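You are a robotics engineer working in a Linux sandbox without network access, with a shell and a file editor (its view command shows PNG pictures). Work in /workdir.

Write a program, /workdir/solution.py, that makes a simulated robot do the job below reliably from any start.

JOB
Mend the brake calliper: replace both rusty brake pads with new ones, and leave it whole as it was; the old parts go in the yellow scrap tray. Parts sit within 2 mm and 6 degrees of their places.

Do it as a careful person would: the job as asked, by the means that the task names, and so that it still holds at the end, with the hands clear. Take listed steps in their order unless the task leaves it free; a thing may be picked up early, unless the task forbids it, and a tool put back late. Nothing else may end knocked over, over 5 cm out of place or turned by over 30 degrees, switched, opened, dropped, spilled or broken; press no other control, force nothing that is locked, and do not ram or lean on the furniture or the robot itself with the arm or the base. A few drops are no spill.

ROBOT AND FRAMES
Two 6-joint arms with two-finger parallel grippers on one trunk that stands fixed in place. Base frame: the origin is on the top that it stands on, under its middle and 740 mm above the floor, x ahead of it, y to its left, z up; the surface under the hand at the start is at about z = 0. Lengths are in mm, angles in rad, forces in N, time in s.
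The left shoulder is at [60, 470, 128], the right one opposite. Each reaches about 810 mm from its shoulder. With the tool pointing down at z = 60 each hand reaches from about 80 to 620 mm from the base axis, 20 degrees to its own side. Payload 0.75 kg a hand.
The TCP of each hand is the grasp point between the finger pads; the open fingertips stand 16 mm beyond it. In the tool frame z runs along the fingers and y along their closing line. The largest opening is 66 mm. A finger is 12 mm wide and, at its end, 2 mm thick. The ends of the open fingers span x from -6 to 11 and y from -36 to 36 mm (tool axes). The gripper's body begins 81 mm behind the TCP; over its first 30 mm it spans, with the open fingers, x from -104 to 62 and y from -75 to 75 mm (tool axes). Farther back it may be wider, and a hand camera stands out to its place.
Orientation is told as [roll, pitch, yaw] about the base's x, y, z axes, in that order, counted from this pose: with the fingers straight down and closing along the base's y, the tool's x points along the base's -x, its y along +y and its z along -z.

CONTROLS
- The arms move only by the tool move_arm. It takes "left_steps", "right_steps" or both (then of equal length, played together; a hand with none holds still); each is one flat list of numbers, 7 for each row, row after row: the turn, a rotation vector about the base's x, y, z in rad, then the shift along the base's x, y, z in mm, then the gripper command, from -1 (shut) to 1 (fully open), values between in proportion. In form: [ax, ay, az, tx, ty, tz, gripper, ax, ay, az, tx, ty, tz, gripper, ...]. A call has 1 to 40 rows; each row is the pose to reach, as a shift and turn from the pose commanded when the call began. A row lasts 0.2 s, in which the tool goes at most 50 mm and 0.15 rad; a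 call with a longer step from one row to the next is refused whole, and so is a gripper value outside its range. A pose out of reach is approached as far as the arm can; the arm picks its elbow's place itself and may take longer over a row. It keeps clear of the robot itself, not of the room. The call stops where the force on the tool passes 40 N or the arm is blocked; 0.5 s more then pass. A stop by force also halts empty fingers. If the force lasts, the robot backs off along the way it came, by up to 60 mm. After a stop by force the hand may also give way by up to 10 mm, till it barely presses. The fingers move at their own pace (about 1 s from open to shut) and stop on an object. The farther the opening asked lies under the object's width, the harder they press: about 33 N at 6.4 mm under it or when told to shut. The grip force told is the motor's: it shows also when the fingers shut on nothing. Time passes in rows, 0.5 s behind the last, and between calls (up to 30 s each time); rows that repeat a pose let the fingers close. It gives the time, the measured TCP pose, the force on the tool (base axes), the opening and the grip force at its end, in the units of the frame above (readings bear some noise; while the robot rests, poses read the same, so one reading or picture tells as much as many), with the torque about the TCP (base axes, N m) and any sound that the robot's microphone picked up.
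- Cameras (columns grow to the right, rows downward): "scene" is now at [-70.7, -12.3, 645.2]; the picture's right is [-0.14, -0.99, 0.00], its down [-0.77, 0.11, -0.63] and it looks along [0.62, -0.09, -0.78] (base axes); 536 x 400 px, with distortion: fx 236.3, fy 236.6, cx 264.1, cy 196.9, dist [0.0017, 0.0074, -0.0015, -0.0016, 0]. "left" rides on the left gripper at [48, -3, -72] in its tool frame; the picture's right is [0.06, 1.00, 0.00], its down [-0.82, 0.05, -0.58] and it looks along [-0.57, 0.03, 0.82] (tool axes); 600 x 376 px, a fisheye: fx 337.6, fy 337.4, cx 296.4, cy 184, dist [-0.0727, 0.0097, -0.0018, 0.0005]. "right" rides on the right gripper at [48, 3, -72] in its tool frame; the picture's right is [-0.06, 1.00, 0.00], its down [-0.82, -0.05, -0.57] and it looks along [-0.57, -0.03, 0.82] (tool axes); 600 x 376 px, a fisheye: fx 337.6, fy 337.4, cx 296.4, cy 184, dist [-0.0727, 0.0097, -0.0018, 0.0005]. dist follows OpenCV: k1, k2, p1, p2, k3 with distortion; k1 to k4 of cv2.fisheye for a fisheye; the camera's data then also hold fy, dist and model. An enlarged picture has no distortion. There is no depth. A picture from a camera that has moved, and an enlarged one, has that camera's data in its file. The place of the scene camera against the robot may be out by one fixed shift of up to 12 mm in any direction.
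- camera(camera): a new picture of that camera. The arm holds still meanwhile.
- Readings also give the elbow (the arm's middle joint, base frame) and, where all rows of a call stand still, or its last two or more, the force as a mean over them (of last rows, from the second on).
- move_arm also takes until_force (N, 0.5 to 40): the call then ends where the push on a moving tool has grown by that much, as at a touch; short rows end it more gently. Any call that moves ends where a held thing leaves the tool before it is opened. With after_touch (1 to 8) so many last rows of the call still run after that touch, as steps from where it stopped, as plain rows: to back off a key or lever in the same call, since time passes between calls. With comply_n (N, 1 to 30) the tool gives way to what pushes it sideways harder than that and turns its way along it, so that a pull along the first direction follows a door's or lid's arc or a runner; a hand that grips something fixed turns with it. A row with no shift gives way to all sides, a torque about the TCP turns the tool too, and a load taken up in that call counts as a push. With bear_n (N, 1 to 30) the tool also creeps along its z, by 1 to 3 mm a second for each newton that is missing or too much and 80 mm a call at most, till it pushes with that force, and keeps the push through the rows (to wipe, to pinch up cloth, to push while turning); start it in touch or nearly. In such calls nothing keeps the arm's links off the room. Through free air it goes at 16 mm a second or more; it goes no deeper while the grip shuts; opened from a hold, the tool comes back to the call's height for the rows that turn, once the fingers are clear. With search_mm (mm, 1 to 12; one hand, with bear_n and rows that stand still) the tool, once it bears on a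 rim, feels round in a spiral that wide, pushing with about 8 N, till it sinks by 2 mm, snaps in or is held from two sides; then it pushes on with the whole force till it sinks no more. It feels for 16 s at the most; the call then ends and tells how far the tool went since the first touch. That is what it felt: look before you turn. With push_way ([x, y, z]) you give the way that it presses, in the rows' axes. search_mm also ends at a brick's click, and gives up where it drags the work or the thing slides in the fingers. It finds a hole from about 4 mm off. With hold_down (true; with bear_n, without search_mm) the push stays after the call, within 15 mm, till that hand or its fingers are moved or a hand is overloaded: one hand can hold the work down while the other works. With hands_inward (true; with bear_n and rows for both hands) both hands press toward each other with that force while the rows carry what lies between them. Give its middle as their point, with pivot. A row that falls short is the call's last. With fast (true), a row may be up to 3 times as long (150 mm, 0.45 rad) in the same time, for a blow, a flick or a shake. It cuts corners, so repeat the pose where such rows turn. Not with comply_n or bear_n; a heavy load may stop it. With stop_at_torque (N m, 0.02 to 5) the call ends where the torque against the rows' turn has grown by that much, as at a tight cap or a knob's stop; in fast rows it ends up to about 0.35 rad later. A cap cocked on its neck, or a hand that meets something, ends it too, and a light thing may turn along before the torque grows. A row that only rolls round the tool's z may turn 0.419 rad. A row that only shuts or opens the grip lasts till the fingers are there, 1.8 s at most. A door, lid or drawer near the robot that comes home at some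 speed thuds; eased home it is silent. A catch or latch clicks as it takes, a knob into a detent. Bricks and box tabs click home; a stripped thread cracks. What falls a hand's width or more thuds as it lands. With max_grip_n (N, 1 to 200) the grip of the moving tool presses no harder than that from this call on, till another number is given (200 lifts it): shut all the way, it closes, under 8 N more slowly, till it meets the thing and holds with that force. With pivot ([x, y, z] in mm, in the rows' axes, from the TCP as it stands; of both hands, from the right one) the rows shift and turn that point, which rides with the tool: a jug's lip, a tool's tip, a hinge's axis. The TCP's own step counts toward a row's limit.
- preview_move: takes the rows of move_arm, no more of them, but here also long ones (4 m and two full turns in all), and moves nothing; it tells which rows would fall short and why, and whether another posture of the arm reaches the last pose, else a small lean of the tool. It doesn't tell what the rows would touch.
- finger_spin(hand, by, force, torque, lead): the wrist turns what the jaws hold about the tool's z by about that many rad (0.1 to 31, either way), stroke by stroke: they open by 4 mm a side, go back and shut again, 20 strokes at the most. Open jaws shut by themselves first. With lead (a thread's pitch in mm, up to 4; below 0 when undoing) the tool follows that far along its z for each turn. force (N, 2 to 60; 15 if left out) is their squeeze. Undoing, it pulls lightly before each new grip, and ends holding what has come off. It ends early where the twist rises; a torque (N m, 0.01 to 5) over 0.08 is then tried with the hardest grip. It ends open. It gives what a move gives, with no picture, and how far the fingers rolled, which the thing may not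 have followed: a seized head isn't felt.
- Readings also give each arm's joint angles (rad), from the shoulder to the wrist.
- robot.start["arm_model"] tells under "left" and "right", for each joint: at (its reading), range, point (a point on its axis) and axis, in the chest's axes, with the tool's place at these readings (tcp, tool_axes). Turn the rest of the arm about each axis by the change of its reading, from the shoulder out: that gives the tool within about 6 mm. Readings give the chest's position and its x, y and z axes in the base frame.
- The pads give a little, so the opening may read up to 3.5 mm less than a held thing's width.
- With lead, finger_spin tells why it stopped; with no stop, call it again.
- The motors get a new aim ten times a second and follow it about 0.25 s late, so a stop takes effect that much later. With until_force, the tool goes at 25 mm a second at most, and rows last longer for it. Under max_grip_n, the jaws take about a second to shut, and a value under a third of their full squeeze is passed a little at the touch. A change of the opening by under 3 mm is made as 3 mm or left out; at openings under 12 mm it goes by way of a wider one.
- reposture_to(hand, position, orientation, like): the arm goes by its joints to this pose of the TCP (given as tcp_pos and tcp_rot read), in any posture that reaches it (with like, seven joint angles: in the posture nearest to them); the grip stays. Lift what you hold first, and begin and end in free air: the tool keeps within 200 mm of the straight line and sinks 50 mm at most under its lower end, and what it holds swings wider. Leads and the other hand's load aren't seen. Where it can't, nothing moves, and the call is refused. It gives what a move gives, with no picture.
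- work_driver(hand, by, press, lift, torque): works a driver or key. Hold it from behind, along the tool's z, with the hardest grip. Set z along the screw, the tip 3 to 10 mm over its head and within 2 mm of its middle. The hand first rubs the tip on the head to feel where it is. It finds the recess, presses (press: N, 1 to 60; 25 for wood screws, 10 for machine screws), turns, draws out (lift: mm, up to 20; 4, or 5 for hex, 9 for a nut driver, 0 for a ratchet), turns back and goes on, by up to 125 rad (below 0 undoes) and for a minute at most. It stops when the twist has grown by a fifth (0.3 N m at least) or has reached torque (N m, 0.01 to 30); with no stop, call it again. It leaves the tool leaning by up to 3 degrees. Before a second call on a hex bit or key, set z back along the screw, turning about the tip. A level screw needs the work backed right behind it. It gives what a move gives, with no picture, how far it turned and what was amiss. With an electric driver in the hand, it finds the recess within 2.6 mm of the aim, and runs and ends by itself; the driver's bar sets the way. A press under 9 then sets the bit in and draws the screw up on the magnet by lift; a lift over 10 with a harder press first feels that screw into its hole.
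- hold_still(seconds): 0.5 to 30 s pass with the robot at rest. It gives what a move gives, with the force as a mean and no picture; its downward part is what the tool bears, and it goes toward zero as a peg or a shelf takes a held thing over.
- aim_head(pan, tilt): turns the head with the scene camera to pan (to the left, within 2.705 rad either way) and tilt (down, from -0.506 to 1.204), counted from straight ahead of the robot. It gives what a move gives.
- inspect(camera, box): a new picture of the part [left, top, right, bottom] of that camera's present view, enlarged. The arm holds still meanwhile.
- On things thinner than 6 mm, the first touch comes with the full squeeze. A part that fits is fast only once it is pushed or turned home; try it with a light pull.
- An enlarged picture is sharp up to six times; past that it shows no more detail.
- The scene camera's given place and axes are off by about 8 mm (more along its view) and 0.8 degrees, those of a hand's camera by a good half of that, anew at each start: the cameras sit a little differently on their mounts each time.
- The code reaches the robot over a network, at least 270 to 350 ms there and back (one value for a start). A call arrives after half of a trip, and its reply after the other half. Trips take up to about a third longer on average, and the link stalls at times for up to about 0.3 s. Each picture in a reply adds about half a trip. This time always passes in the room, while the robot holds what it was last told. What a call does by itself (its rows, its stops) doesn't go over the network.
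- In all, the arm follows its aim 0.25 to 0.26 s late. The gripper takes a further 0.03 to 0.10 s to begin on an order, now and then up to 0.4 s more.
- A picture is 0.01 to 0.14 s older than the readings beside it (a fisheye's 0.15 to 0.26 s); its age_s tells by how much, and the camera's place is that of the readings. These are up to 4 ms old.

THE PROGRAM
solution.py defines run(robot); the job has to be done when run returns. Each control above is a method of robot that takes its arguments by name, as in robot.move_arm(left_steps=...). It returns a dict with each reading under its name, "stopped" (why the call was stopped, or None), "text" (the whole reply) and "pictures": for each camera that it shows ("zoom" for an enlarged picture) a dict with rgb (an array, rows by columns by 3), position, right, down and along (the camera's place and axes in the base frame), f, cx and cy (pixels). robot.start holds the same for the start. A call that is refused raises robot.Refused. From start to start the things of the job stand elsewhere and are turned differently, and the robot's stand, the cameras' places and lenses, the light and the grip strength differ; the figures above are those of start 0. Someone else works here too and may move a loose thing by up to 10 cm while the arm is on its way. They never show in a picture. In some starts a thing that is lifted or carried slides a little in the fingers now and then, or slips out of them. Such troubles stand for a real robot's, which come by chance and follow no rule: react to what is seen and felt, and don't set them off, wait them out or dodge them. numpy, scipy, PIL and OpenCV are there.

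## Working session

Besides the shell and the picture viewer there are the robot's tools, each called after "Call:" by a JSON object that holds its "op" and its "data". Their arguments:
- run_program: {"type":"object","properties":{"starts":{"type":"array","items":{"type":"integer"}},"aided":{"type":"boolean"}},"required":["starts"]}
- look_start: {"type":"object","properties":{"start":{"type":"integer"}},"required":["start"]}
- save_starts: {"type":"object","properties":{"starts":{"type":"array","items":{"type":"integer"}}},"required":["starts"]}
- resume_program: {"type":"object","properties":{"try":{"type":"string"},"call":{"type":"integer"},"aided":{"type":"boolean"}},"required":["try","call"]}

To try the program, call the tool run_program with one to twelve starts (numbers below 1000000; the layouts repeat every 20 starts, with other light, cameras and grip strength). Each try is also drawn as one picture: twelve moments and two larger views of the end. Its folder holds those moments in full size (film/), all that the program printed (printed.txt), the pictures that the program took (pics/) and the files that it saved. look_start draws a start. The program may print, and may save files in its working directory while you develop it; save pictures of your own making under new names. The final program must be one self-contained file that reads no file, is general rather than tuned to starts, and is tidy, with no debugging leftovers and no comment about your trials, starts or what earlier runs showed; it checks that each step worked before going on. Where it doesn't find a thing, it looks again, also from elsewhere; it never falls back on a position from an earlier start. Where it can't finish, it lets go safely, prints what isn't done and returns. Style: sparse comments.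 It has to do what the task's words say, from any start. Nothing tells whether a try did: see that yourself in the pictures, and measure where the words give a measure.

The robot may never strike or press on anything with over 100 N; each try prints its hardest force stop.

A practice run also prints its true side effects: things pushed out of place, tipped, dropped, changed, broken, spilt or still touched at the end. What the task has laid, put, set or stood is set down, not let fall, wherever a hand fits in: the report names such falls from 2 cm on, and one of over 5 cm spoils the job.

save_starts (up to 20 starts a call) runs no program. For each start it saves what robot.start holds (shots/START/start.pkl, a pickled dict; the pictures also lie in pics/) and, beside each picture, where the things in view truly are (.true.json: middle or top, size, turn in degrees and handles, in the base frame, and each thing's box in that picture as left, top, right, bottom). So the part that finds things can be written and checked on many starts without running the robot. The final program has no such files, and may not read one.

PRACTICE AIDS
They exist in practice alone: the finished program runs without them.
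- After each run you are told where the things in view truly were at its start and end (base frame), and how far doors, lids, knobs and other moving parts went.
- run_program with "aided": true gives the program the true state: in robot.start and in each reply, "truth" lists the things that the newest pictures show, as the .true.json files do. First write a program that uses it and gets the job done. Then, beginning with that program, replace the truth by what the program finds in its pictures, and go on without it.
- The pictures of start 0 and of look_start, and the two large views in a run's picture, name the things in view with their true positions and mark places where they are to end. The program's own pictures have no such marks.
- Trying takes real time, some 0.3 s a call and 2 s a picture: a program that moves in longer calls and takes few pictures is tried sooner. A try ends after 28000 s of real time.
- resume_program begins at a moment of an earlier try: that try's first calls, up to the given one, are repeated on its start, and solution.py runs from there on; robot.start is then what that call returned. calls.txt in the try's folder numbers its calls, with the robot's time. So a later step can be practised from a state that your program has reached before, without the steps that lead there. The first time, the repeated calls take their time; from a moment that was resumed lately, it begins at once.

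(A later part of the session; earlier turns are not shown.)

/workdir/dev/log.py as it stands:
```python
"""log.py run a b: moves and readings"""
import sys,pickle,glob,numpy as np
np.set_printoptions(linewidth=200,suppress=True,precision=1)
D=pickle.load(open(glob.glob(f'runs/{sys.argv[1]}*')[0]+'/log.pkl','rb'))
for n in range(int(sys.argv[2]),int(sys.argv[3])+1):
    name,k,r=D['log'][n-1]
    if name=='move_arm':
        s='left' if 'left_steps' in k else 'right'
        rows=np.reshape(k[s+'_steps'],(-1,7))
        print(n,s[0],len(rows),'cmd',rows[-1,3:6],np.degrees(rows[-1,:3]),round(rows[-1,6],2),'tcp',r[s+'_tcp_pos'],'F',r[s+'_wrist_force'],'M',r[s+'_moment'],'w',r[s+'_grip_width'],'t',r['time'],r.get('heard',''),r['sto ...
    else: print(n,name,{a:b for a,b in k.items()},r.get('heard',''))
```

```bash
cd /workdir && cat src/20_models.py dev/debug.py dev/brief.sh dev/build.py; sed -n 1,138p src/10_geometry.py
```

```text
def calliper_model():
    """Origin under the middle of the base plate; the pin enters along +y."""
    housing = rounded(47.2, 26, 30, 64.3, 6.9)
    solids = [(box(-64, 64, -74.1, 74.1, 0.3, 7.6), IRON),
              (lathe(-18, 40, 2, [(69, 7), (74, 7)], 6), STEEL),
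              (lathe(18, 42, 2, [(68, 4), (76, 4)], 12), IRON),
              (prism(mirrored([(1.7, 40), (1.7, 61.8), (0.7, 64.4)]), 0, -38.8, 38.8), STEEL)]
    hiding = [(lathe(-18, 40, 2, [(60, 8), (69, 8)]), MASK), (box(-44, 44, -20, 20, 38, 40), OTHER),
              (box(-25, 25, -18, 18, 7, 31), IRON)]
    for s in (-1, 1):
        side, end = housing.copy(), housing.copy()
        side[:, 1] = s * np.maximum(s * side[:, 1], 14.6)
        end[:, 0] = s * np.maximum(s * end[:, 0], 42)
        solids += [(side, GOLD), (end, GOLD),
                   (lathe(0, 81, 1, [(s * 13.4, 8.55), (s * 22.55, 8.55)]), GOLD),
                   (prism(mirrored([(12, 63), (8.5, 81)]), 1, s * 13.45, s * 22.5), GOLD),
                   (lathe(s * 18, 46, 1, [(20, 16.5), (47, 16.5), (50, 13.5)]), GOLD),
                   (lathe(s * 51.4, 47.2, 1, [(-4, 5.8), (-2, 7.8), (14.7, 7.8), (16.7, 5.8)]), GOLD)]
        solids += [(lathe(s * 53, t * 63, 2, [(7.6, 4.1), (11, 4.1)], 6), STEEL) for t in (-1, 1)]
        hiding += [(prism([(s * 44, 36), (s * 44, 54), (s * 84, 40), (s * 84, 16), (s * 70, 16)], 1, -11, -4), IRON),
                   (lathe(s * 51.4, 47.2, 1, [(16, 7), (37, 7)], 12), IRON)]
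    return Body(solids, hiding)


def pad_model(colour):
    """Origin in the middle of the back's lower edge; the lining faces +y and the ear points along z."""
    solids = [(prism(mirrored([(35.2, 0), (38, 3), (38, 25), (33, 29), (10, 31)]), 1, 0, 3.6), colour),
              (prism(mirrored([(10, 25), (10, 47), (6, 51)]), 1, 0, 3.6), colour)]
    solids += [(prism([(s * 0.8, 3.6), (s * 33.4, 3.6), (s * 31.6, 8.9), (s * 0.8, 8.9)], 2, 2.4, 26), LINING)
               for s in (-1, 1)]
    return Body(solids, [(lathe(0, 41, 1, [(-0.02, 3.75), (3.62, 3.75)], 12), OTHER)])


def fingers(opening, near, far, colour):
    """Tool axes, with the origin midway between the fingertips."""
    return [(np.vstack([box(-4.92 - 0.366 * s, 4.92 + 0.2 * s, side * (opening / 2 - 0.14 + 0.102 * s),
                            side * (opening / 2 + 1.56 + 0.443 * min(s, 55)), -s, -s) for s in (near, far)]), colour)
            for side in (-1, 1)]


def finger_model(opening, colour):
    return Body(fingers(opening, 0, 30, colour), fingers(opening, 29, 70, colour))


def hand_model(opening):
    return Body(fingers(opening, 0, 30, BLACK) + fingers(opening, 29, 70, BLACK)
                + [(box(-108, 60, -75, 75, -130, -97), BLACK), (box(20, 72, -24, 24, -130, -78), BLACK)])


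BENCH = Body([(box(-200, 700, -700, 700, -100, 0), GREEN)], [(lathe(0, 0, 2, [(0, 30), (400, 30)], 8), MASK)])
CALLIPER, OLD_PAD, NEW_PAD = calliper_model(), pad_model(RUST), pad_model(RED)
TRAY = Body([(np.vstack([lathe(x, y, 2, [(0, 7.5), (26, 9.8), (28, 9.8)], 16)
                         for x in (-54.7, 54.7) for y in (-75.1, 75.1)]), YELLOW)])
# The pin's origin is under its head, and it points along +y.
PIN = Body([(lathe(0, 0, 1, [(-16, 6.95), (0, 6.95)], 6, np.pi / 2), MIRROR),
            (lathe(0, 0, 1, [(0, 2.5), (43, 2.5), (47, 1)], 12), STEEL)])
STAND = Body([(box(-26, 26, -40, 40, 0, 6), WOOD)]
             + [(box(-26, 26, y0, y1, 6, 19.7), WOOD) for y0, y1 in ((-40, -30), (-20, 20), (30, 40))])
REST = Body([(box(-20, 20, -26, 26, 0, 4), WOOD), (box(-20, 20, -23.7, -15.7, 4, 10.5), WOOD),
             (box(-20, 20, 12.3, 20.3, 4, 14), WOOD)])

EAR, HEAD, POINT = np.array([(0, 1.8, 41), (0, -10, 0), (0, 47, 0)])
# Where a part can be gripped, the proper place first: point, closing axis and width.
PAD_GRIPS = [(EAR, X, 20), ((22, 1.8, 15), Z, 28), ((-22, 1.8, 15), Z, 28)]
PIN_GRIPS = [(HEAD, X, 12), ((0, 12, 0), X, 5), ((0, 25, 0), X, 5)]
HALF_TURN = turn(Z * np.pi)
PIN_SEAT = shift(0, -22.5, 81)
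PIN_ON_REST = shift(0, -12, 17.4)
PAD_SEATS = [T @ shift(0, -10.8, 40) @ turn(X * -0.02) for T in (np.eye(4), HALF_TURN)]
STAND_SLOTS = [T @ shift(0, -29.25, 6.3) @ turn(X * -0.05) for T in (np.eye(4), HALF_TURN)]


# ================= DEBUG
import pickle, sys, traceback, time
np.set_printoptions(linewidth=200, suppress=True, precision=1)
import builtins, io
_TXT = io.StringIO()
def print(*a, **k):
    builtins.print(*a, file=_TXT)
    if str(a[0]).strip().startswith(('TROUBLE', 'STOPPED', 'Not done', 'Gave', 'calls', 'Done', '!!')): builtins.print(*a)
_LOG = []; _FITS = []; _N = [0]
class _R:
    def __init__(s, r): s._r = r; s.start = r.start; s.Refused = r.Refused
    def __getattr__(s, n):
        def call(**k):
            r = getattr(s._r, n)(**k); _N[0] += 1
            _LOG.append((n, k, r))
            if r.get('stopped'): print('   STOPPED', _N[0], n, r['stopped'])
            if 'heard' in r: print('   SOUND', _N[0], r['heard'])
            return r
        return call
def _rel(T):
    return f'{T[:3,3]} {np.degrees(rotvec(T))}'
_fit = fit
def fit(pic, body, T, others=(), *a, **k):
    out = _fit(pic, body, T, others, *a, **k); _FITS.append((_N[0], sys._getframe(1).f_code.co_name, body, T, list(others), out, pic.pose.copy())); return out
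def _wrap(cls, name, after=None, before=None):
    f = getattr(cls, name, None)
    if f is None: return
    def g(s, *a, **k):
        if before: before(s, *a, **k)
        r = f(s, *a, **k)
        if after: after(s, r, *a, **k)
        return r
    setattr(cls, name, g)
def _share(w=None): return ' '.join(f'{f[5][1]:.2f}' for f in _FITS[-12:] if f[0] == _N[0] and w in (None, f[1]))
_fix = [None]
def _t(s, r, arm, pic, thing, *a, **k):
    _fix[0] = thing
    print(f' {_N[0]} {arm.side[0]} {thing.name} {r} {_share()} tip {(inv(thing.pose)@arm.pose)[:3,3]} F {arm.force} w {arm.opening}')
_wrap(Bench, 'track', _t)
_wrap(Job, 'check_part', lambda s, r, arm, p, *a, **k: print(f'   {_N[0]} {p.name} {_share("measure")} at {_rel(inv(_fix[0].pose)@p.pose) if p.on and _fix[0].known else _rel(p.pose)}' + (f' in hand {_rel(upright()@p.at)}' if isinstance(p.on, Arm) else '')))
_wrap(Bench, 'spot', lambda s, r, e, t, *a, **k: print(f' {_N[0]} spot', t.name, r, _rel(t.pose) if r else '', [round(float(f[5][1]), 2) for f in _FITS if f[0] == _N[0]]))
_wrap(Arm, 'calibrate', lambda s, r, pic: print(f' {_N[0]} calibrate', r, _share(), _rel(inv(s.stated_mount) @ s.mount)))
for _n in 'remove_pin scrap fit_pad fit_pin push_pin straighten lay pick_up recover withdraw'.split():
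    _wrap(Job, _n, before=lambda s, *a, _n=_n, **k: print('==', _n, _N[0]))
_move = Arm.move
def _m(s, *g, **k):
    a = s.pose; _move(s, *g, **k)
    if k.get('push') is not None: print(f'     {_N[0]} push {k["push"]} went {offset(a, s.pose)[:3]} err {offset(g[-1], s.pose)[:3]} F {s.force} w {s.opening}')
Arm.move = _m
_wrap(Job, 'make_out', lambda s, r, arm, p, place: print(f' {_N[0]} make_out', arm.side, p.name, place, r, _rel(p.pose) if r else '', getattr(p.on, 'name', None), sorted([round(float(f[5][1]), 2) for f in _FITS if f[0] == _N[0] and f[1] == 'sight'])[-2:]))
_wrap(Job, 'grasp', before=lambda s, arm, p, goal, w: p.on is None and print('   stray grasp', w, _rel(goal() @ inv(upright())), 'room', round(s.room(hand_model(w + 10), raised(goal(), SINK + 3), p), 1)))
_SIGHTS = []
_mo = Bench.scene
def _sc(s, pic, without=()):
    r = _mo(s, pic, without)
    if sys._getframe(1).f_code.co_name in ('sight', 'hiding_places'): _SIGHTS.append((_N[0], sys._getframe(1).f_locals['part'].name, pic.pose.copy(), r))
    return r
Bench.scene = _sc
_fly = Job.fly; _flights = {}; _rng = []
def _f(s, arm, goal):
    if not _rng: _rng.append(np.random.default_rng(int(abs(sum(s.robot.start['left_tcp_pos'])) * 10) + _DROPS.get('seed', 0)))
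    for p in s.carried(arm):
        w = sys._getframe(1).f_code.co_name; w = 'scrap' if w == 'lay' and p in s.old else w
        n = _flights[w] = _flights.get(w, 0) + 1
        if n in _DROPS.get(w, ()):
            here = arm.pose; u = _rng[0].uniform(-0.15, 1.0)
            a, b = [raised(T, max(CLEAR - T[2, 3], 0)) for T in (here, goal)]
            arm.move(a, nudge(a, offset(a, b) * [1, 1, 1, 0, 0, 0] * max(u, 0)))
            arm.open(arm.opening + 8); arm.open(0)
            print('!! forced drop', p.name, _N[0], round(u, 2), arm.pose[:3, 3])
            raise Trouble('the held thing left the tool')
    _fly(s, arm, goal)
Job.fly = _f
_init = Trouble.__init__
def _ti(s, *a): _init(s, *a); print('   TROUBLE', _N[0], *a, _share())
Trouble.__init__ = _ti
_run = run
def run(robot):
    try: _run(_R(robot))
    except Exception: print('!!', traceback.format_exc())
    print('calls', _N[0], 'pictures', sum(n in ('inspect', 'camera') for n, _, _ in _LOG))
    open('log.txt', 'w').write(_TXT.getvalue())
    def plain(b): return dict(vars(b))
    cache = {}
    P = lambda b: cache.setdefault(id(b), plain(b))
    for n, k, r in _LOG:
        for p in r.get('pictures', {}).values(): p['rgb'] = cv2.imencode('.jpg', np.asarray(p['rgb']), [cv2.IMWRITE_JPEG_QUALITY, 97, cv2.IMWRITE_JPEG_SAMPLING_FACTOR, cv2.IMWRITE_JPEG_SAMPLING_FACTOR_444])[1]
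    pickle.dump(dict(start=robot.start, log=_LOG, sights=[(n, w, pp, [(P(o), U) for o, U in oth]) for n, w, pp, oth in _SIGHTS], fits=[(n, w, P(b), T, [(P(o), U) for o, U in oth], out, pp) for n, w, b, T, oth, out, pp in _FITS]), open('log.pkl', 'wb'))
# brief.sh RUN [from-pattern]: steps and troubles
f=$(ls -d runs/$1*|head -1)/log.txt
awk -v p="${2:-.}" '$0~p{f=1} f' $f | grep -E "^==|make_out|TROUBLE|stray|STOPPED|forced${3:+|$3}" | sed -E 's/(new pad|pad pin|rusty pad) ([0-9.]+ )*([0-9.]+) at/\3/; s/ +/ /g' | cut -c1-150
import glob,sys
s=''.join(open(f).read() for f in sorted(glob.glob('/workdir/src/*.py')))
if 'clean' not in sys.argv: s+=f"\n_DROPS = {sys.argv[1] if len(sys.argv)>1 else '{}'}\n"+open('/workdir/dev/debug.py').read()
open('/workdir/solution.py','w').write(s)
compile(s,'solution.py','exec'); print(len(s.splitlines()),'lines')
"""Replace the two pads of a brake calliper.

Every part is found by fitting a 3D model to the camera pictures, and the hands are steered by those fits.
Frames are 4x4 matrices, lengths are in mm.
"""
import cv2
import numpy as np
from scipy.spatial import ConvexHull
from scipy.spatial.transform import Rotation

inv, norm, rad = np.linalg.inv, np.linalg.norm, np.radians
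X, Y, Z = np.eye(3)


# ---------------------------------------------------------------- frames

def frame(R, p=(0, 0, 0)):
    T = np.eye(4)
    T[:3, :3], T[:3, 3] = R, p
    return T


def shift(*p):
    return frame(np.eye(3), np.ravel(p))


def turn(v):
    return frame(Rotation.from_rotvec(v).as_matrix())


def rotvec(T):
    return Rotation.from_matrix(T[:3, :3]).as_rotvec()


def apply(T, P):
    return np.asarray(P, float) @ T[:3, :3].T + T[:3, 3]


def unit(v):
    return v / np.maximum(norm(v, axis=-1, keepdims=True), 1e-12)


def offset(A, B):
    """Shift and turn, in the common frame, that take A to B."""
    return np.r_[B[:3, 3] - A[:3, 3], rotvec(B @ inv(A))]


def nudge(T, d):
    return frame((turn(d[3:]) @ T)[:3, :3], T[:3, 3] + d[:3])


def heading(T):
    return np.arctan2(T[1, 0], T[0, 0])


# ---------------------------------------------------------------- models

OTHER, GREEN, IRON, BLACK, STEEL, LINING, GOLD, YELLOW, RUST, RED, WOOD, MIRROR, MASK = range(13)
# Mean and spread of log(r/g), log(g/b) and log brightness.
COLOURS = np.array([
    [0, 0, 0, 1, 1, 1],
    [-0.28, 0.13, 4.5, 0.09, 0.09, 0.7],
    [0.03, 0.02, 4.3, 0.07, 0.08, 0.55],
    [0.04, 0.10, 3.8, 0.10, 0.30, 0.45],
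    [0.00, 0.03, 5.1, 0.09, 0.11, 0.6],
    [0.05, 0.05, 4.5, 0.08, 0.09, 0.8],
    [0.21, 0.70, 4.5, 0.09, 0.22, 0.8],
    [0.18, 0.95, 5.0, 0.12, 0.45, 0.6],
    [0.41, 0.36, 4.2, 0.10, 0.16, 0.7],
    [0.95, 0.12, 4.3, 0.32, 0.17, 0.8],
    [0.18, 0.26, 4.9, 0.06, 0.08, 0.6],
    [-0.08, 0.06, 4.6, 0.20, 0.15, 1.0],
    [0, 0, 0, 1, 1, 1]], np.float32)


def prism(outline, axis, lo, hi):
    outline = np.asarray(outline, float)
    return np.vstack([np.insert(outline, axis, h, 1) for h in (lo, hi)])


def box(x0, x1, y0, y1, z0, z1):
    return prism([(x0, y0), (x1, y0), (x1, y1), (x0, y1)], 2, z0, z1)


def lathe(a, b, axis, profile, sides=24, phase=0.0):
    t = phase + np.arange(sides) * 2 * np.pi / sides
    return np.vstack([np.insert(np.c_[a + r * np.cos(t), b + r * np.sin(t)], axis, h, 1) for h, r in profile])


def mirrored(half):
    return np.vstack([half, np.multiply(half, [-1, 1])])


def rounded(hx, hy, z0, z1, r):
    ball = lathe(0, 0, 2, [(r * np.sin(a), r * np.cos(a)) for a in rad(np.arange(-90, 91, 22.5))], 16)
    return np.vstack([ball + corner for corner in box(r - hx, hx - r, r - hy, hy - r, z0 + r, z1 - r)])


class Body:
    """A union of convex solids, each (points, colour); those in `hiding` only hide what lies behind them."""

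    def __init__(self, solids, hiding=()):
        self.shape, self.solids, edges = solids, [], []
        for k, (points, colour) in enumerate([*solids, *hiding]):
            hull = ConvexHull(points)
            planes = hull.equations[np.unique(hull.equations.round(4), axis=0, return_index=True)[1]]
            middle = (points.max(0) + points.min(0)) / 2
            self.solids.append((planes, colour, middle, norm(points - middle, axis=1).max()))
            for face, (corners, beside) in enumerate(zip(hull.simplices, hull.neighbors)):
                for c, other in enumerate(beside):
                    n1, n2 = hull.equations[face, :3], hull.equations[other, :3]
                    if k < len(solids) and other > face and n1 @ n2 < 0.99999:
                        edges.append(np.r_[points[np.delete(corners, c)].ravel(), n1, n2])
        self.edges = np.array(edges)
        self.points = np.linspace(self.edges[:, :3], self.edges[:, 3:6], 12).reshape(-1, 3)
        self.corners = box(*np.c_[self.points.min(0), self.points.max(0)].ravel())
        self.middle = self.corners.mean(0)

    def gap(self, P):
        """About how far the nearest of the points keeps off the body."""
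        return min((P @ planes[:, :3].T + planes[:, 3]).max(1).min() for planes, *_ in self.solids)

    def cast(self, eye, rays):
        far, colours, normals = np.full(len(rays), np.inf), np.zeros(len(rays), int), np.zeros((len(rays), 3))
        for planes, colour, middle, radius in self.solids:
            v = middle - eye
            near = np.flatnonzero(v @ v - (rays @ v) ** 2 < radius ** 2)
            slope = rays[near] @ planes[:, :3].T
            slope[np.abs(slope) < 1e-9] = 1e-9
            t = -(planes[:, :3] @ eye + planes[:, 3]) / slope
            entry = np.where(slope < 0, t, -np.inf)
            t_in, t_out = entry.max(1), np.where(slope > 0, t, np.inf).min(1)
            hit = (t_in < t_out) & (t_in > 0) & (t_in < far[near])
            k = near[hit]
            far[k], colours[k], normals[k] = t_in[hit], colour, planes[entry[hit].argmax(1), :3]
        return far, colours, normals
```

```bash
cd /workdir && ls runs | tail -12; python3 dev/log.py 020_start44 370 440 | cut -c1-220
```

```text
014_start54
014_start55
014_start57
014_start58
014_start59
015_start57
016_start57
017_start57
018_start57
019_start44
020_start44
020_start51
370 r 1 cmd [-0.3  1.8  2.9] [ 0.3 -0.2  0.3] -0.09 tcp [311.1, -194.2, 58.6] F [0.4, 0.1, -3.0] M [0.01, -0.03, -0.04] w 29.6 t 582.4  
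371 inspect {'camera': 'right', 'box': [201, 46, 419, 264]} 
372 r 1 cmd [-0.5  0.6  1.4] [-0.4 -0.6  0. ] -0.09 tcp [309.8, -192.7, 60.3] F [1.6, 0.3, -3.0] M [0.06, -0.04, 0.07] w 29.6 t 584.2  
373 inspect {'camera': 'right', 'box': [206, 47, 422, 262]} 
374 r 3 cmd [ -2.9  -5.1 -24. ] [-1.3  1.2 -0.5] -0.09 tcp [309.4, -193.6, 46.8] F [1.7, -0.1, 1.7] M [0.0, 0.07, 0.11] w 29.6 t 586.4  
375 r 1 cmd [2.3 1.2 1.1] [ 0.2 -0.4 -0. ] -0.09 tcp [310.8, -192.7, 46.9] F [0.6, 0.0, 2.7] M [-0.04, 0.05, 0.06] w 29.6 t 587.6  
376 inspect {'camera': 'right', 'box': [195, 49, 431, 284]} 
377 r 2 cmd [-0.3  0.7 -2.4] [-0.3 -0.1  0.1] -0.09 tcp [311.4, -193.0, 45.1] F [1.1, -0.3, 2.5] M [-0.05, 0.12, 0.01] w 29.6 t 589.6  
378 r 2 cmd [-2.8 -2.9 -5.1] [-0.5  0.4 -0. ] -0.09 tcp [309.8, -195.6, 40.8] F [0.3, -0.3, 2.4] M [-0.09, 0.02, 0.05] w 29.6 t 590.9  
379 r 3 cmd [4.3 5.3 0.4] [ 0.7 -0.7  0.3] -0.09 tcp [311.0, -194.0, 37.5] F [-2.4, -4.7, 1.6] M [-0.06, 0.07, 0.04] w 29.6 t 592.4  
380 r 1 cmd [-0.  -1.4 -0.3] [-0.3  0.1  0. ] -0.09 tcp [311.3, -193.8, 37.5] F [-1.9, -2.7, 2.1] M [0.0, 0.08, 0.02] w 29.6 t 593.5  
381 r 2 cmd [0. 0. 0.] [0. 0. 0.] -1.0 tcp [311.1, -193.1, 37.5] F [-2.0, -1.9, 1.1] M [0.03, -0.09, 0.09] w 19.6 t 595.0  
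382 inspect {'camera': 'right', 'box': [185, 48, 437, 301]} 
383 r 6 cmd [ 1.1  0.9 16.4] [ 0.7 -0.7  0.2] -1.0 tcp [311.1, -194.9, 45.4] F [1.1, -0.2, -5.3] M [0.1, -0.06, 0.05] w 19.6 t 598.0  
384 r 7 cmd [-0.2  1.9  9.7] [ 0.3 -0.2  0.2] -1.0 tcp [310.8, -193.8, 55.1] F [0.6, 0.0, -4.6] M [0.1, -0.04, 0.05] w 19.6 t 600.4  
385 r 7 cmd [-0.4  0.5 10. ] [0.1 0.  0.1] -1.0 tcp [310.8, -192.2, 64.3] F [1.0, 0.0, -5.3] M [0.04, -0.04, 0.04] w 19.6 t 602.8  
386 r 6 cmd [ 1.4 -1.5 10. ] [ 0.1 -0.  -0.3] -1.0 tcp [309.5, -192.6, 74.8] F [-0.7, 0.9, -4.8] M [0.03, -0.06, -0.05] w 19.6 t 604.9  
387 r 6 cmd [ 0.1 -0.6 10.1] [-0.   0.1  0. ] -1.0 tcp [309.8, -192.8, 84.6] F [0.2, 0.6, -4.9] M [0.08, -0.07, 0.01] w 19.6 t 607.0  
388 r 7 cmd [-1.8  1.5 10. ] [0.1 0.  0.4] -1.0 tcp [309.3, -191.6, 94.3] F [0.1, 0.3, -5.9] M [0.0, -0.11, -0.07] w 19.6 t 609.3  
389 r 1 cmd [-0.5 -1.7 -4. ] [-0.4  0.1 -0.1] -1.0 tcp [311.0, -191.5, 94.7] F [2.1, 1.2, -2.2] M [0.01, 0.02, 0.03] w 19.6 t 610.4  
390 r 32 cmd [-69.1 136.3 -27. ] [   4.7   28.5 -128.2] -1.0 tcp [245.7, -55.4, 72.6] F [0.9, 0.8, 1.5] M [-0.09, 0.02, -0.08] w 19.6 t 617.9  
391 r 1 cmd [-1.2  3.4  4.7] [ 2.8 -0.9 -0.1] -1.0 tcp [244.5, -52.7, 66.0] F [4.9, 7.8, -3.5] M [-0.15, 0.01, -0.08] w 19.6 t 619.0  
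392 r 1 cmd [ 2.3 -0.6  6.8] [ 0.8 -0.2 -0.3] -1.0 tcp [243.3, -52.4, 72.0] F [2.8, 6.3, -2.0] M [0.0, -0.03, -0.02] w 19.6 t 620.2  
393 r 1 cmd [2.  1.4 4.8] [ 0.6 -0.4 -0. ] -1.0 tcp [243.0, -51.0, 76.1] F [2.2, 7.1, -3.1] M [-0.13, 0.05, -0.05] w 19.6 t 621.3  
394 inspect {'camera': 'right', 'box': [117, 0, 493, 376]} 
395 r 7 cmd [ -1.3   5.3 -60.3] [-1.3  0.3 -0.1] -1.0 tcp [247.3, -45.3, 29.6] F [1.8, -0.8, 6.2] M [-0.12, 0.1, 0.09] w 19.6 t 624.4  
396 r 1 cmd [1.  3.3 0.3] [ 0.2  0.  -0.4] -1.0 tcp [247.3, -45.3, 29.5] F [-1.6, -8.9, 4.4] M [-0.03, 0.01, 0.08] w 19.6 t 625.5  
397 r 1 cmd [-0.1  0.8 -1.9] [-0.   0.2 -0.2] -1.0 tcp [247.3, -45.2, 29.5] F [-3.9, -11.9, 8.7] M [-0.11, -0.03, 0.2] w 19.6 t 626.7  
398 r 1 cmd [-0.8 -0.3 -2.9] [-0.1  0.1 -0.1] -1.0 tcp [247.3, -45.0, 29.5] F [-0.2, -6.8, 13.0] M [-0.43, 0.27, 0.24] w 19.6 t 627.7  
399 r 1 cmd [-0.7 -0.7 -3. ] [-0.2  0.1 -0.1] -1.0 tcp [247.3, -44.8, 29.5] F [0.0, -6.7, 18.3] M [-0.52, 0.29, 0.28] w 19.6 t 628.8  
400 hold_still {'seconds': 1} 
401 hold_still {'seconds': 1} 
402 r 17 cmd [ -2.1   1.  143. ] [ 1.5 -0.2  1.6] -1.0 tcp [243.9, -42.9, 149.5] F [0.6, 1.6, -4.3] M [0.02, -0.07, 0.07] w 19.6 t 637.0  
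403 r 3 cmd [  2.1 -13.8 -83.5] [-1.1  0.2 -1.1] -1.0 tcp [243.6, -52.7, 82.0] F [-0.2, 0.6, 1.7] M [0.01, 0.06, -0.01] w 19.6 t 638.6  
404 r 1 cmd [ 3.2  3.1 -1. ] [ 0.2 -0.2 -0.1] -1.0 tcp [243.4, -52.4, 75.7] F [-3.8, -5.9, -1.0] M [-0.05, -0.02, 0.02] w 19.6 t 639.7  
405 inspect {'camera': 'right', 'box': [117, 0, 493, 376]} 
406 r 7 cmd [ -2.9   5.7 -55.5] [-0.8  0.1 -0.1] -1.0 tcp [246.5, -47.7, 29.1] F [-1.2, -3.8, 11.0] M [-0.2, 0.07, -0.06] w 19.6 t 642.8  
407 r 1 cmd [ 1.3  4.2 -0.1] [ 0.3 -0.3 -0.1] -1.0 tcp [246.4, -47.6, 29.1] F [-3.8, -11.8, 16.2] M [-0.33, 0.36, 0.15] w 19.6 t 643.9  
408 hold_still {'seconds': 1} 
409 hold_still {'seconds': 1} 
410 r 17 cmd [ -3.6  -2.1 141.4] [1.1 0.1 1.5] -1.0 tcp [243.6, -45.7, 150.3] F [1.0, 1.4, -4.5] M [-0.03, -0.11, 0.01] w 19.6 t 651.9  
411 r 3 cmd [  3.2 -10.7 -84.2] [-0.9 -0.1 -0.9] -1.0 tcp [244.4, -52.9, 83.3] F [0.3, 0.3, 1.3] M [-0.06, -0.01, -0.08] w 19.6 t 653.6  
412 r 1 cmd [ 2.1  2.8 -3.4] [ 0.1 -0.1 -0.3] -1.0 tcp [245.9, -50.9, 79.6] F [0.0, 1.5, 2.0] M [-0.08, 0.1, 0.05] w 19.6 t 654.8  
413 inspect {'camera': 'right', 'box': [121, 0, 497, 376]} 
414 r 7 cmd [ -4.2   5.6 -55.9] [-1.   0.3  0.3] -1.0 tcp [245.4, -48.0, 29.1] F [0.2, -4.5, 15.0] M [-0.36, 0.25, 0.03] w 19.6 t 657.9  
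415 hold_still {'seconds': 1} 
416 hold_still {'seconds': 1} 
417 r 17 cmd [ -2.9  -0.7 142.9] [ 1.3 -0.1  1.3] -1.0 tcp [242.0, -49.3, 149.0] F [0.3, -0.3, -4.5] M [0.07, 0.0, -0.06] w 19.6 t 666.1  
418 r 3 cmd [  5.2  -7.4 -82.8] [-0.7  0.2 -1.2] -1.0 tcp [243.7, -53.7, 81.9] F [-0.1, 0.9, 1.9] M [-0.09, 0.01, -0.05] w 19.6 t 667.7  
419 r 1 cmd [ 3.6  5.  -0.3] [ 0.7 -0.5 -0.1] -1.0 tcp [244.8, -51.6, 76.3] F [-4.7, -6.0, -1.2] M [-0.07, 0.0, -0.01] w 19.6 t 668.8  
420 inspect {'camera': 'right', 'box': [119, 0, 495, 376]} 
421 r 7 cmd [ -3.8   5.  -56. ] [-0.9  0.1 -0. ] -1.0 tcp [247.8, -45.4, 29.4] F [-0.8, -3.5, 8.7] M [-0.28, 0.12, 0.02] w 19.6 t 671.9  
422 r 1 cmd [1.4 3.9 0.7] [ 0.4 -0.3 -0.2] -1.0 tcp [247.7, -45.3, 29.4] F [-4.6, -12.6, 12.7] M [-0.18, 0.21, 0.14] w 19.6 t 673.0  
423 r 1 cmd [-0.1  1.  -1.9] [-0.  0. -0.] -1.0 tcp [247.7, -45.3, 29.4] F [-5.4, -14.4, 15.5] M [-0.26, 0.28, 0.2] w 19.6 t 674.1  
424 hold_still {'seconds': 1} 
425 hold_still {'seconds': 1} 
426 r 17 cmd [ -3.1  -1.2 141.3] [ 1.1 -0.   1.6] -1.0 tcp [245.1, -41.8, 149.2] F [1.2, 0.3, -3.6] M [0.06, 0.0, 0.1] w 19.6 t 682.2  
427 r 3 cmd [  1.2 -14.4 -83.3] [-1.1  0.3 -1.1] -1.0 tcp [242.4, -52.9, 82.6] F [-0.3, 1.0, 1.8] M [-0.14, -0.04, -0.06] w 19.6 t 683.7  
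428 r 1 cmd [ 4.4  2.9 -2.5] [ 0.1 -0.1 -0.7] -1.0 tcp [244.9, -52.2, 76.5] F [-2.9, -6.0, -1.1] M [-0.03, -0.06, 0.1] w 19.6 t 684.8  
429 inspect {'camera': 'right', 'box': [119, 0, 495, 376]} 
430 r 7 cmd [ -3.7   5.6 -54.6] [-0.8  0.2  0.2] -1.0 tcp [247.5, -47.9, 29.0] F [-0.6, -3.0, 8.7] M [-0.19, 0.1, 0.02] w 19.6 t 687.9  
431 r 1 cmd [0.7 4.1 0. ] [ 0.3 -0.1  0.2] -1.0 tcp [247.4, -47.7, 29.0] F [-4.8, -13.1, 10.3] M [-0.04, 0.14, -0.02] w 19.6 t 689.0  
432 r 1 cmd [ 0.1  2.4 -1.5] [ 0.2 -0.   0.1] -1.0 tcp [247.3, -47.6, 29.0] F [-5.1, -18.4, 16.7] M [-0.25, 0.02, -0.11] w 19.6 t 690.4  
433 l 1 cmd [-2.4  4.5 -7.1] [ 0.9  0.7 -0.1] 1.0 tcp [229.9, 414.7, 217.5] F [2.9, -2.7, 3.1] M [-0.05, 0.1, 0.06] w 65.7 t 691.5  
434 r 17 cmd [ -20.4 -241.    59.6] [-19.3   1.5   1.1] -1.0 tcp [224.8, -276.8, 86.7] F [0.3, 0.9, 2.2] M [0.01, 0.08, 0.07] w 19.6 t 696.1  
435 inspect {'camera': 'right', 'box': [186, 60, 427, 301]} 
436 r 4 cmd [  1.9  -7.4 -54. ] [-1.4 -0.3 -0.9] -1.0 tcp [227.2, -284.9, 33.1] F [-0.2, 1.1, 1.0] M [-0.04, 0.09, 0.05] w 19.6 t 698.5  
437 inspect {'camera': 'right', 'box': [186, 63, 425, 301]} 
438 r 3 cmd [-1.3  2.1 -6. ] [-0.2 -0.3  0.1] -1.0 tcp [226.5, -285.4, 26.8] F [1.6, 0.5, 1.6] M [-0.02, 0.08, 0.03] w 19.6 t 700.7  
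439 r 4 cmd [ 3.5  5.  -3.9] [ 0.5 -0.4  0.1] -1.0 tcp [227.9, -284.6, 20.4] F [-2.3, -4.8, 0.8] M [-0.04, 0.1, 0.06] w 19.6 t 702.4  
440 r 4 cmd [-2.3 -2.1 -8. ] [-0.4  0.3  0.1] -1.0 tcp [229.0, -284.2, 17.4] F [0.4, -1.4, 12.8] M [-0.22, 0.01, -0.07] w 19.6 t 704.2  
```

```bash
cd /workdir && bash dev/brief.sh 020_start44 "forced drop" "in hand" | head -70; python3 dev/show.py 020_start44 2 1.2 382,394,405,435
```

```text
!! forced drop new pad 193 0.27 [ 280.2 -106.7 136.9]
 TROUBLE 193 the held thing left the tool 
== recover 193
== fit_pad 197
 199 make_out right new pad [ 279. -108.8 0. ] True [284.8 -98.7 8.6] [ -25.8 -115. 114.1] None [0.91, 0.91]
== pick_up 199
 stray grasp 28 [ 258.6 -103.4 2.1] [ 8.5 -11.5 -113.7] room 7.8
 234 0.99 [-53.8 70.4 12.4] [ -15.6 120.4 -118.4] in hand [-14.4 22.6 2.5] [-78.6 62.9 -77.5]
== lay 241
 243 0.87 [ -32.7 -128.2 86.2] [-86.5 39.4 -42.4] in hand [-14.1 22.9 1.5] [-78.6 63.2 -77.7]
 247 0.99 [ -31.9 -127.5 26.9] [-84.7 39. -42.3] in hand [-13.5 23.7 3. ] [-78.6 62.9 -77.7]
 257 make_out right new pad [ 202.8 -267.5 0. ] True [ 181.3 -270.6 8.7] [-70.6 68.9 -70.4] None [0.85, 0.86]
== pick_up 257
 stray grasp 20 [ 222.3 -270.7 2.6] [ 8.2 10.6 89.3] room 8.1
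 272 0.76 [ -33.8 -127.7 9. ] [-83.4 39.8 -41.3] in hand [ 0.2 41.3 -2.6] [ 0.4 112.6 -140.2]
== straighten 279
 284 0.92 [ -2.8 -39.2 74.3] [ -0.3 124. -130.5] in hand [ 0.4 40.8 -2.7] [ 0.1 112.4 -140.4]
 286 0.92 [ -1.4 -39.8 78.4] [ 0.2 123.7 -130.4] in hand [ 0.5 40.9 -2.6] [ 0.5 112.1 -140.3]
 291 0.30 [ 1. -32.8 26.5] [ 0.5 124. -130.2] in hand [ 0.5 40.8 -2.5] [ 0.2 112.3 -140.3]
 294 0.90 [ -1.3 -36.1 91. ] [ 0.8 -15. 179.2] in hand [ 0.4 0.1 -38.3] [ -0.3 0.4 -179.9]
 298 0.90 [ 2.1 9.9 101.6] [ 0.3 0.1 -179.8] in hand [ 0.1 0.4 -38.5] [ 0.1 0.4 -179.8]
 302 0.91 [ 0.1 13.1 70.7] [ -0.1 -2.1 179.8] in hand [ 1. 3. -38.5] [ 0.3 3.1 -179.9]
 306 0.86 [ 0.3 9.4 71.8] [ -0.2 -0.5 -180. ] in hand [ 0.5 1.6 -38.2] [ 0.1 2.7 -179.9]
 319 0.86 [-0.6 11.4 73.1] [ 0.2 0.6 -179.9] in hand [ 0.3 2. -38.5] [ 0. 2.9 -179.9]
 326 0.86 [ 0.3 10.6 71. ] [ -0. 0.1 -179.9] in hand [ 0.3 1.8 -38.4] [ 0.1 3. -179.8]
 335 0.85 [ 0.6 10.7 42.1] [ 0.3 -1.2 -179.9] in hand [ 0.5 0.9 -38.4] [ 0.5 1.5 -179.7]
== fit_pad 338
 351 0.84 [ -0.1 -29.9 6.5] [-4.8 0.1 0.1] in hand [ 0.5 -11.5 -34.5] [-14.9 0.2 0.2]
 356 0.88 [ -1.1 -26.1 35.6] [-4.4 0.2 -0.2] in hand [ 0.5 -11.3 -34.8] [-14.9 0.1 0.1]
!! forced drop new pad 359 -0.13 [ 268.7 -201.2 141.3]
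 TROUBLE 359 the held thing left the tool 
== recover 359
== fit_pad 362
 364 make_out right new pad [ 270. -200.1 0. ] True [ 291.3 -218. 26. ] [-85.7 29.8 -30.8] None [0.93, 0.93]
== pick_up 364
 stray grasp 20 [ 317. -186. 20.7] [ -6.9 -13.4 129.2] room 9.4
 382 0.71 [ 8.3 -25.6 30.5] [-89.1 15.6 -14.7] in hand [ 1.1 41.1 15.8] [ -1.7 -139.4 112.9]
== straighten 389
 394 0.77 [ -2.5 -40.5 77.8] [ -0.2 -148.8 100.1] in hand [ 1. 41.3 15.9] [ -0.6 -139.6 112.8]
 TROUBLE 399 the right hand met something 
== recover 399
== fit_pad 402
== straighten 402
 405 0.74 [ -2.2 -42.2 77.1] [ 0.4 -148.5 100.4] in hand [ 0.9 40.8 15.6] [ 0.2 -139.4 112.9]
 TROUBLE 407 the right hand met something 
== recover 407
== fit_pad 410
== straighten 410
 413 0.60 [ 0.1 -40.4 81.6] [ 0.1 -149.8 99.6] in hand [ 0.7 40.9 15.6] [ 0.3 -139.6 112.9]
 TROUBLE 414 the right hand met something 
== recover 414
== fit_pad 417
== straighten 417
 420 0.77 [ -1.1 -41.1 77.9] [ 0.8 -148.8 100.5] in hand [ 0.7 40.9 15.7] [ 0.5 -139.5 113. ]
 TROUBLE 423 the right hand met something 
== recover 423
== fit_pad 426
== straighten 426
 429 0.78 [ -1.2 -42. 77.4] [ 1.2 -148.8 100.6] in hand [ 0.5 40.5 14.9] [ 0.9 -139.1 113. ]
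 TROUBLE 432 the right hand met something 
 TROUBLE 432 the right hand met something 
== withdraw 432
== lay 433
 435 0.89 [ -8.7 -269.1 76.9] [ 0.1 130.4 -123.9] in hand [ 1. 41.4 14.2] [ -1.3 -139.8 112.7]
 437 0.90 [ -6.6 -277.8 22.8] [ -0.2 -129.4 125.1] in hand [ 1.4 40.3 14.1] [ -1.3 -139.8 113. ]
```

View /tmp/m.png

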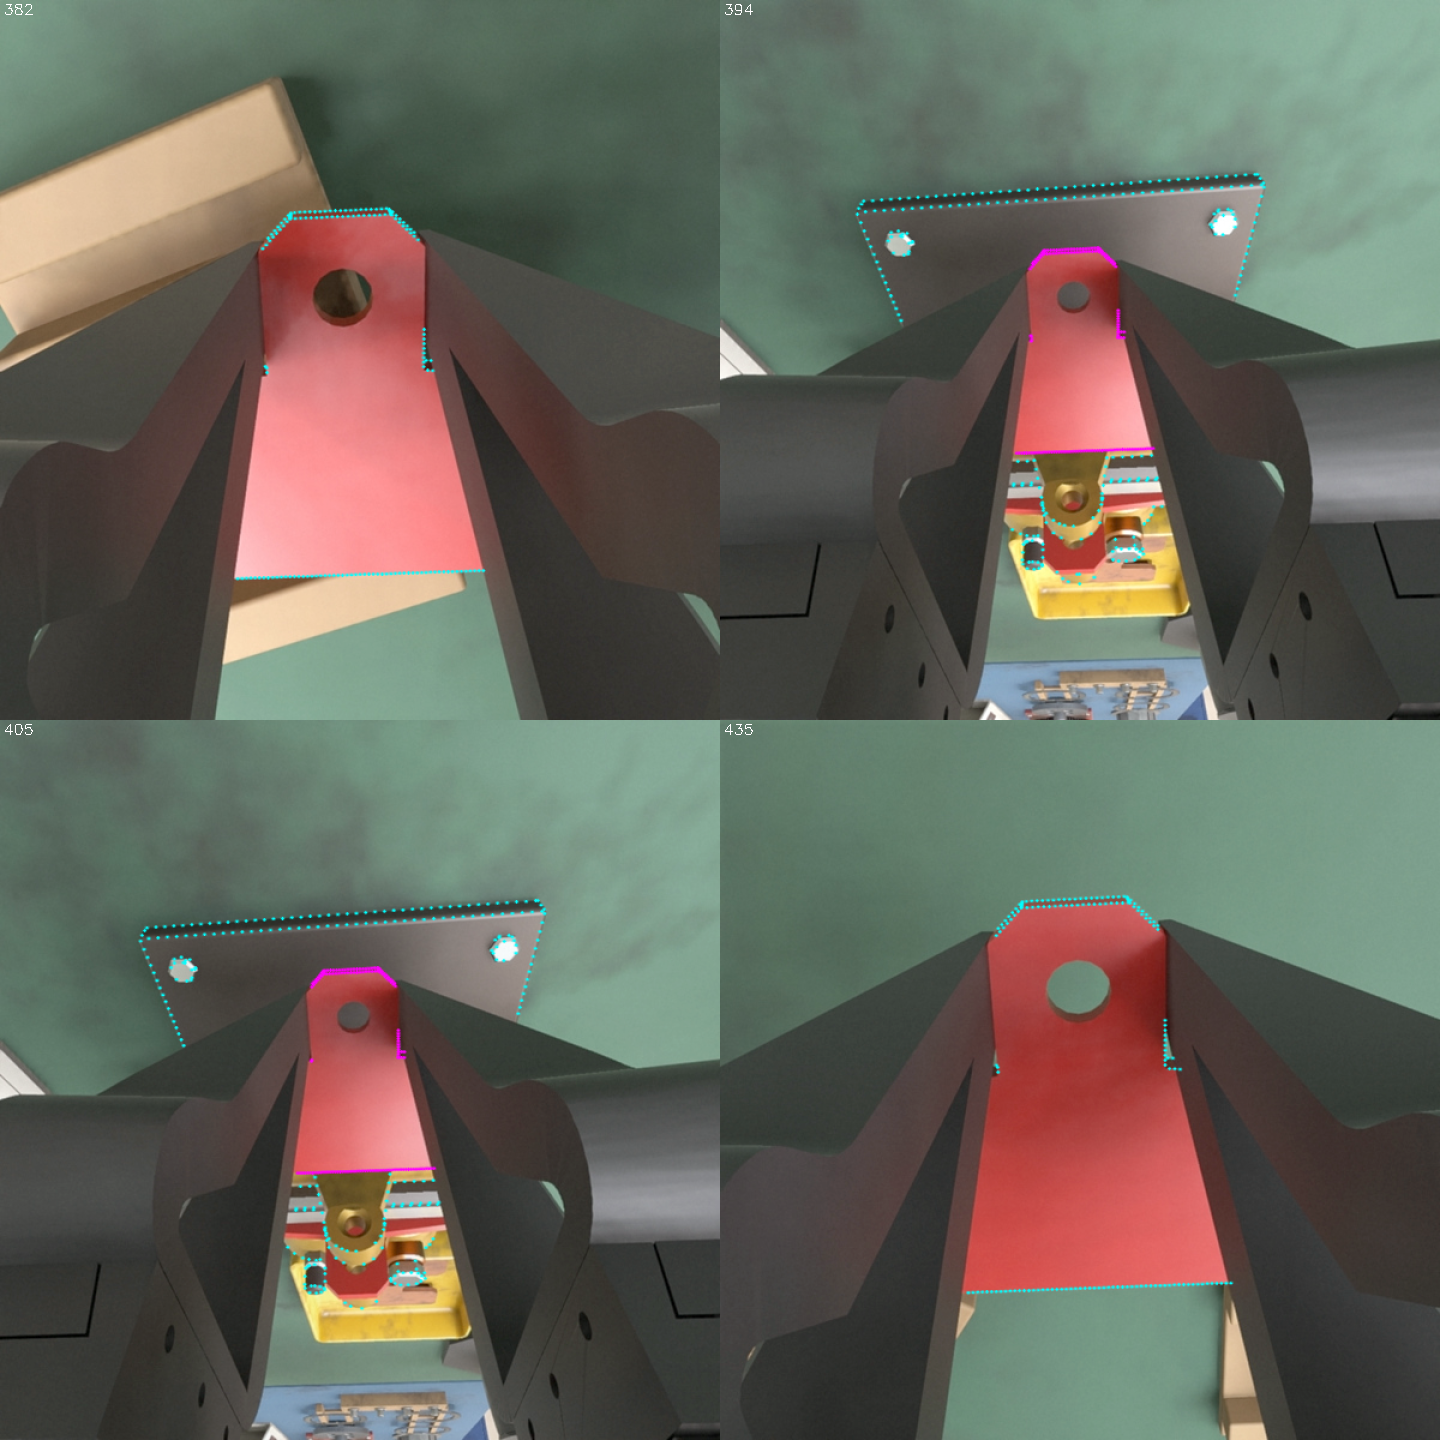

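```bash
cd /workdir && bash dev/brief.sh 020_start51 "forced drop" "in hand" | head -60; python3 dev/log.py 020_start51 214 240 | cut -c1-170; python3 dev/show.py 020_start51 2 1.0 226,232
```

```text
!! forced drop new pad 173 0.7 [359. -31.4 134.8]
 TROUBLE 173 the held thing left the tool 
== recover 173
== fit_pad 177
 179 make_out right new pad [360. -34.1 0. ] True [ 383.1 -159.8 9.5] [-90.5 -11.9 16.8] None [1.0, 1.0]
== pick_up 179
 stray grasp 20 [ 370.2 -120.9 3.1] [ -1.8 -17.6 -160.6] room 8.2
 206 0.65 [ 34.7 -186.1 5.3] [-89.4 -16.3 15.4] in hand [ 0.7 41.8 -5.3] [ 0.2 -114.4 138.9]
== straighten 214
 216 0.24 [ 2.1 -39.4 75.9] [ 3.1 -128.8 123.6] in hand [ 0.9 41.6 -5.6] [ 0.6 -114.8 138.5]
 223 0.14 [ -0.6 -32.3 27.4] [ 1.1 -132. 121.8] in hand [ 0.8 42.4 -5.5] [ 0.9 -115. 137.9]
 TROUBLE 226 the new pad is not where it was 0.37 0.37 0.07 0.37 0.04 0.15 0.04 0.16 0.03 0.12 0.04 0.05
== recover 226
== fit_pad 228
 TROUBLE 232 the new pad is not where it was 0.43 0.43 0.17 0.43 0.19 0.20 0.17 0.05 0.12 0.16 0.11 0.16
== recover 232
== fit_pad 234
!! forced drop new pad 237 0.77 [353.6 35.7 138.4]
 TROUBLE 237 the held thing left the tool 
== recover 237
== fit_pad 241
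 243 make_out right new pad [354.3 33.1 0. ] True [460.7 68. 10.8] [-53.8 -84.1 87.2] None [0.83, 0.84]
== pick_up 243
 stray grasp 20 [423.1 51.5 7. ] [ 21.6 -15.9 -76.8] room -16.6
 TROUBLE 243 the right hand cannot reach [423. 52. 140.] 0.00 0.06 0.03 0.03 0.00 0.01 0.00 0.06 0.00 0.07 0.01 0.02
== recover 243
== fit_pad 245
== pick_up 245
 stray grasp 20 [423.1 51.5 7. ] [ 21.6 -15.9 -76.8] room -16.6
 TROUBLE 245 the right hand cannot reach [423. 52. 140.] 
 TROUBLE 245 the right hand cannot reach [423. 52. 140.] 
== withdraw 245
214 r 1 cmd [-0.7 -1.2 -9.9] [-0.9  0.6  0.1] -1.0 tcp [373.0, -115.8, 83.5] F [-1.9, -4.0, -2.8] M [-0.01, 0.06, -0.01] w 19.6 t 333.2  
215 r 39 cmd [-24.   60.6  -6.3] [ -8.8   3.9 159.5] -1.0 tcp [349.3, -51.7, 83.5] F [0.0, 0.8, 1.9] M [-0.13, 0.0, -0.06] w 19.6 t 341.9  
216 inspect {'camera': 'right', 'box': [121, 0, 497, 376]} 
217 r 7 cmd [ -7.2   6.9 -58. ] [ 1.5 -1.3  0.8] -1.0 tcp [345.5, -48.6, 25.7] F [1.7, 1.7, 1.5] M [-0.15, -0.01, 0.02] w 19.6 t 346.7  
218 r 2 cmd [ 0.4  4.8 10.4] [ 1.1 -1.1  0.5] -1.0 tcp [344.2, -45.5, 25.7] F [2.9, 2.7, -1.5] M [-0.14, 0.09, -0.07] w 19.6 t 348.0  
219 r 2 cmd [1.1 0.1 5.3] [ 0.4 -0.3 -0.1] -1.0 tcp [344.0, -45.7, 25.6] F [3.2, 3.0, -3.9] M [0.05, -0.03, -0.09] w 19.6 t 349.2  
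220 r 2 cmd [1.5 0.8 5.9] [ 0.5 -0.4 -0. ] -1.0 tcp [344.0, -45.7, 30.0] F [2.4, 2.6, -4.6] M [-0.02, 0.03, -0.07] w 19.6 t 350.4  
221 r 1 cmd [0.7 0.6 2.6] [ 0.3 -0.2 -0.2] -1.0 tcp [344.3, -45.4, 31.6] F [2.1, 2.4, -5.1] M [-0.1, 0.1, -0.01] w 19.6 t 351.5  
222 r 1 cmd [ 0.  -0.7  0.5] [ 0.  -0.1  0. ] -1.0 tcp [344.5, -45.0, 33.5] F [2.8, 4.6, -3.3] M [-0.08, 0.14, 0.01] w 19.6 t 352.5  
223 inspect {'camera': 'right', 'box': [125, 0, 501, 376]} 
224 r 39 cmd [ 1.4 48.9 60.8] [-0.5 -0.2 -1. ] -1.0 tcp [351.4, 2.5, 102.3] F [-5.6, -11.1, -2.9] M [0.06, -0.02, 0.09] w 19.6 t 363.7  
225 r 9 cmd [  6.7 -14.9  61.1] [ 1.  -0.8 -1.1] -1.0 tcp [353.4, -6.0, 150.6] F [0.3, 0.7, -5.0] M [0.09, -0.06, 0.1] w 19.4 t 366.4  
226 inspect {'camera': 'right', 'box': [152, 0, 470, 318]} 
227 hold_still {'seconds': 1} 
228 hold_still {'seconds': 1} 
229 r 2 cmd [-8.7 50.4 -5.7] [-0.9  0.9  0.3] -1.0 tcp [346.0, 42.8, 158.1] F [-7.3, -12.9, -4.6] M [0.04, -0.01, 0.09] w 19.4 t 373.9  
230 r 2 cmd [ 3.6 -6.  -6. ] [-1.2  0.5 -0.8] -1.0 tcp [348.4, 40.6, 156.2] F [-2.9, -6.2, -0.5] M [0.06, 0.0, 0.11] w 19.4 t 375.2  
231 r 1 cmd [-0.5 -1.5  2.6] [ 0.3 -0.2  0.3] -1.0 tcp [347.8, 39.5, 153.2] F [4.7, 6.8, 2.7] M [-0.05, 0.02, 0.11] w 19.4 t 376.3  
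232 inspect {'camera': 'right', 'box': [124, 0, 460, 335]} 
233 hold_still {'seconds': 1} 
234 hold_still {'seconds': 1} 
235 r 2 cmd [-0.4 -0.4  0.5] [ 0. -0.  0.] -1.0 tcp [347.5, 39.2, 151.7] F [5.4, 9.2, 3.7] M [-0.09, 0.07, 0.07] w 19.4 t 384.1  
236 r 2 cmd [0. 0. 0.] [0. 0. 0.] -0.17 tcp [347.8, 39.2, 150.3] F [6.0, 12.6, 4.0] M [-0.04, 0.06, 0.05] w 27.4 t 385.5  
237 r 2 cmd [0. 0. 0.] [0. 0. 0.] -1.0 tcp [347.7, 38.8, 147.4] F [7.6, 14.9, 3.9] M [-0.08, 0.08, 0.1] w 0.0 t 387.2  
238 hold_still {'seconds': 1} 
239 hold_still {'seconds': 1} 
240 r 2 cmd [0. 0. 0.] [0. 0. 0.] -0.64 tcp [348.7, 38.4, 147.5] F [6.0, 8.8, 1.1] M [-0.08, 0.1, 0.06] w 12.1 t 392.3  
```

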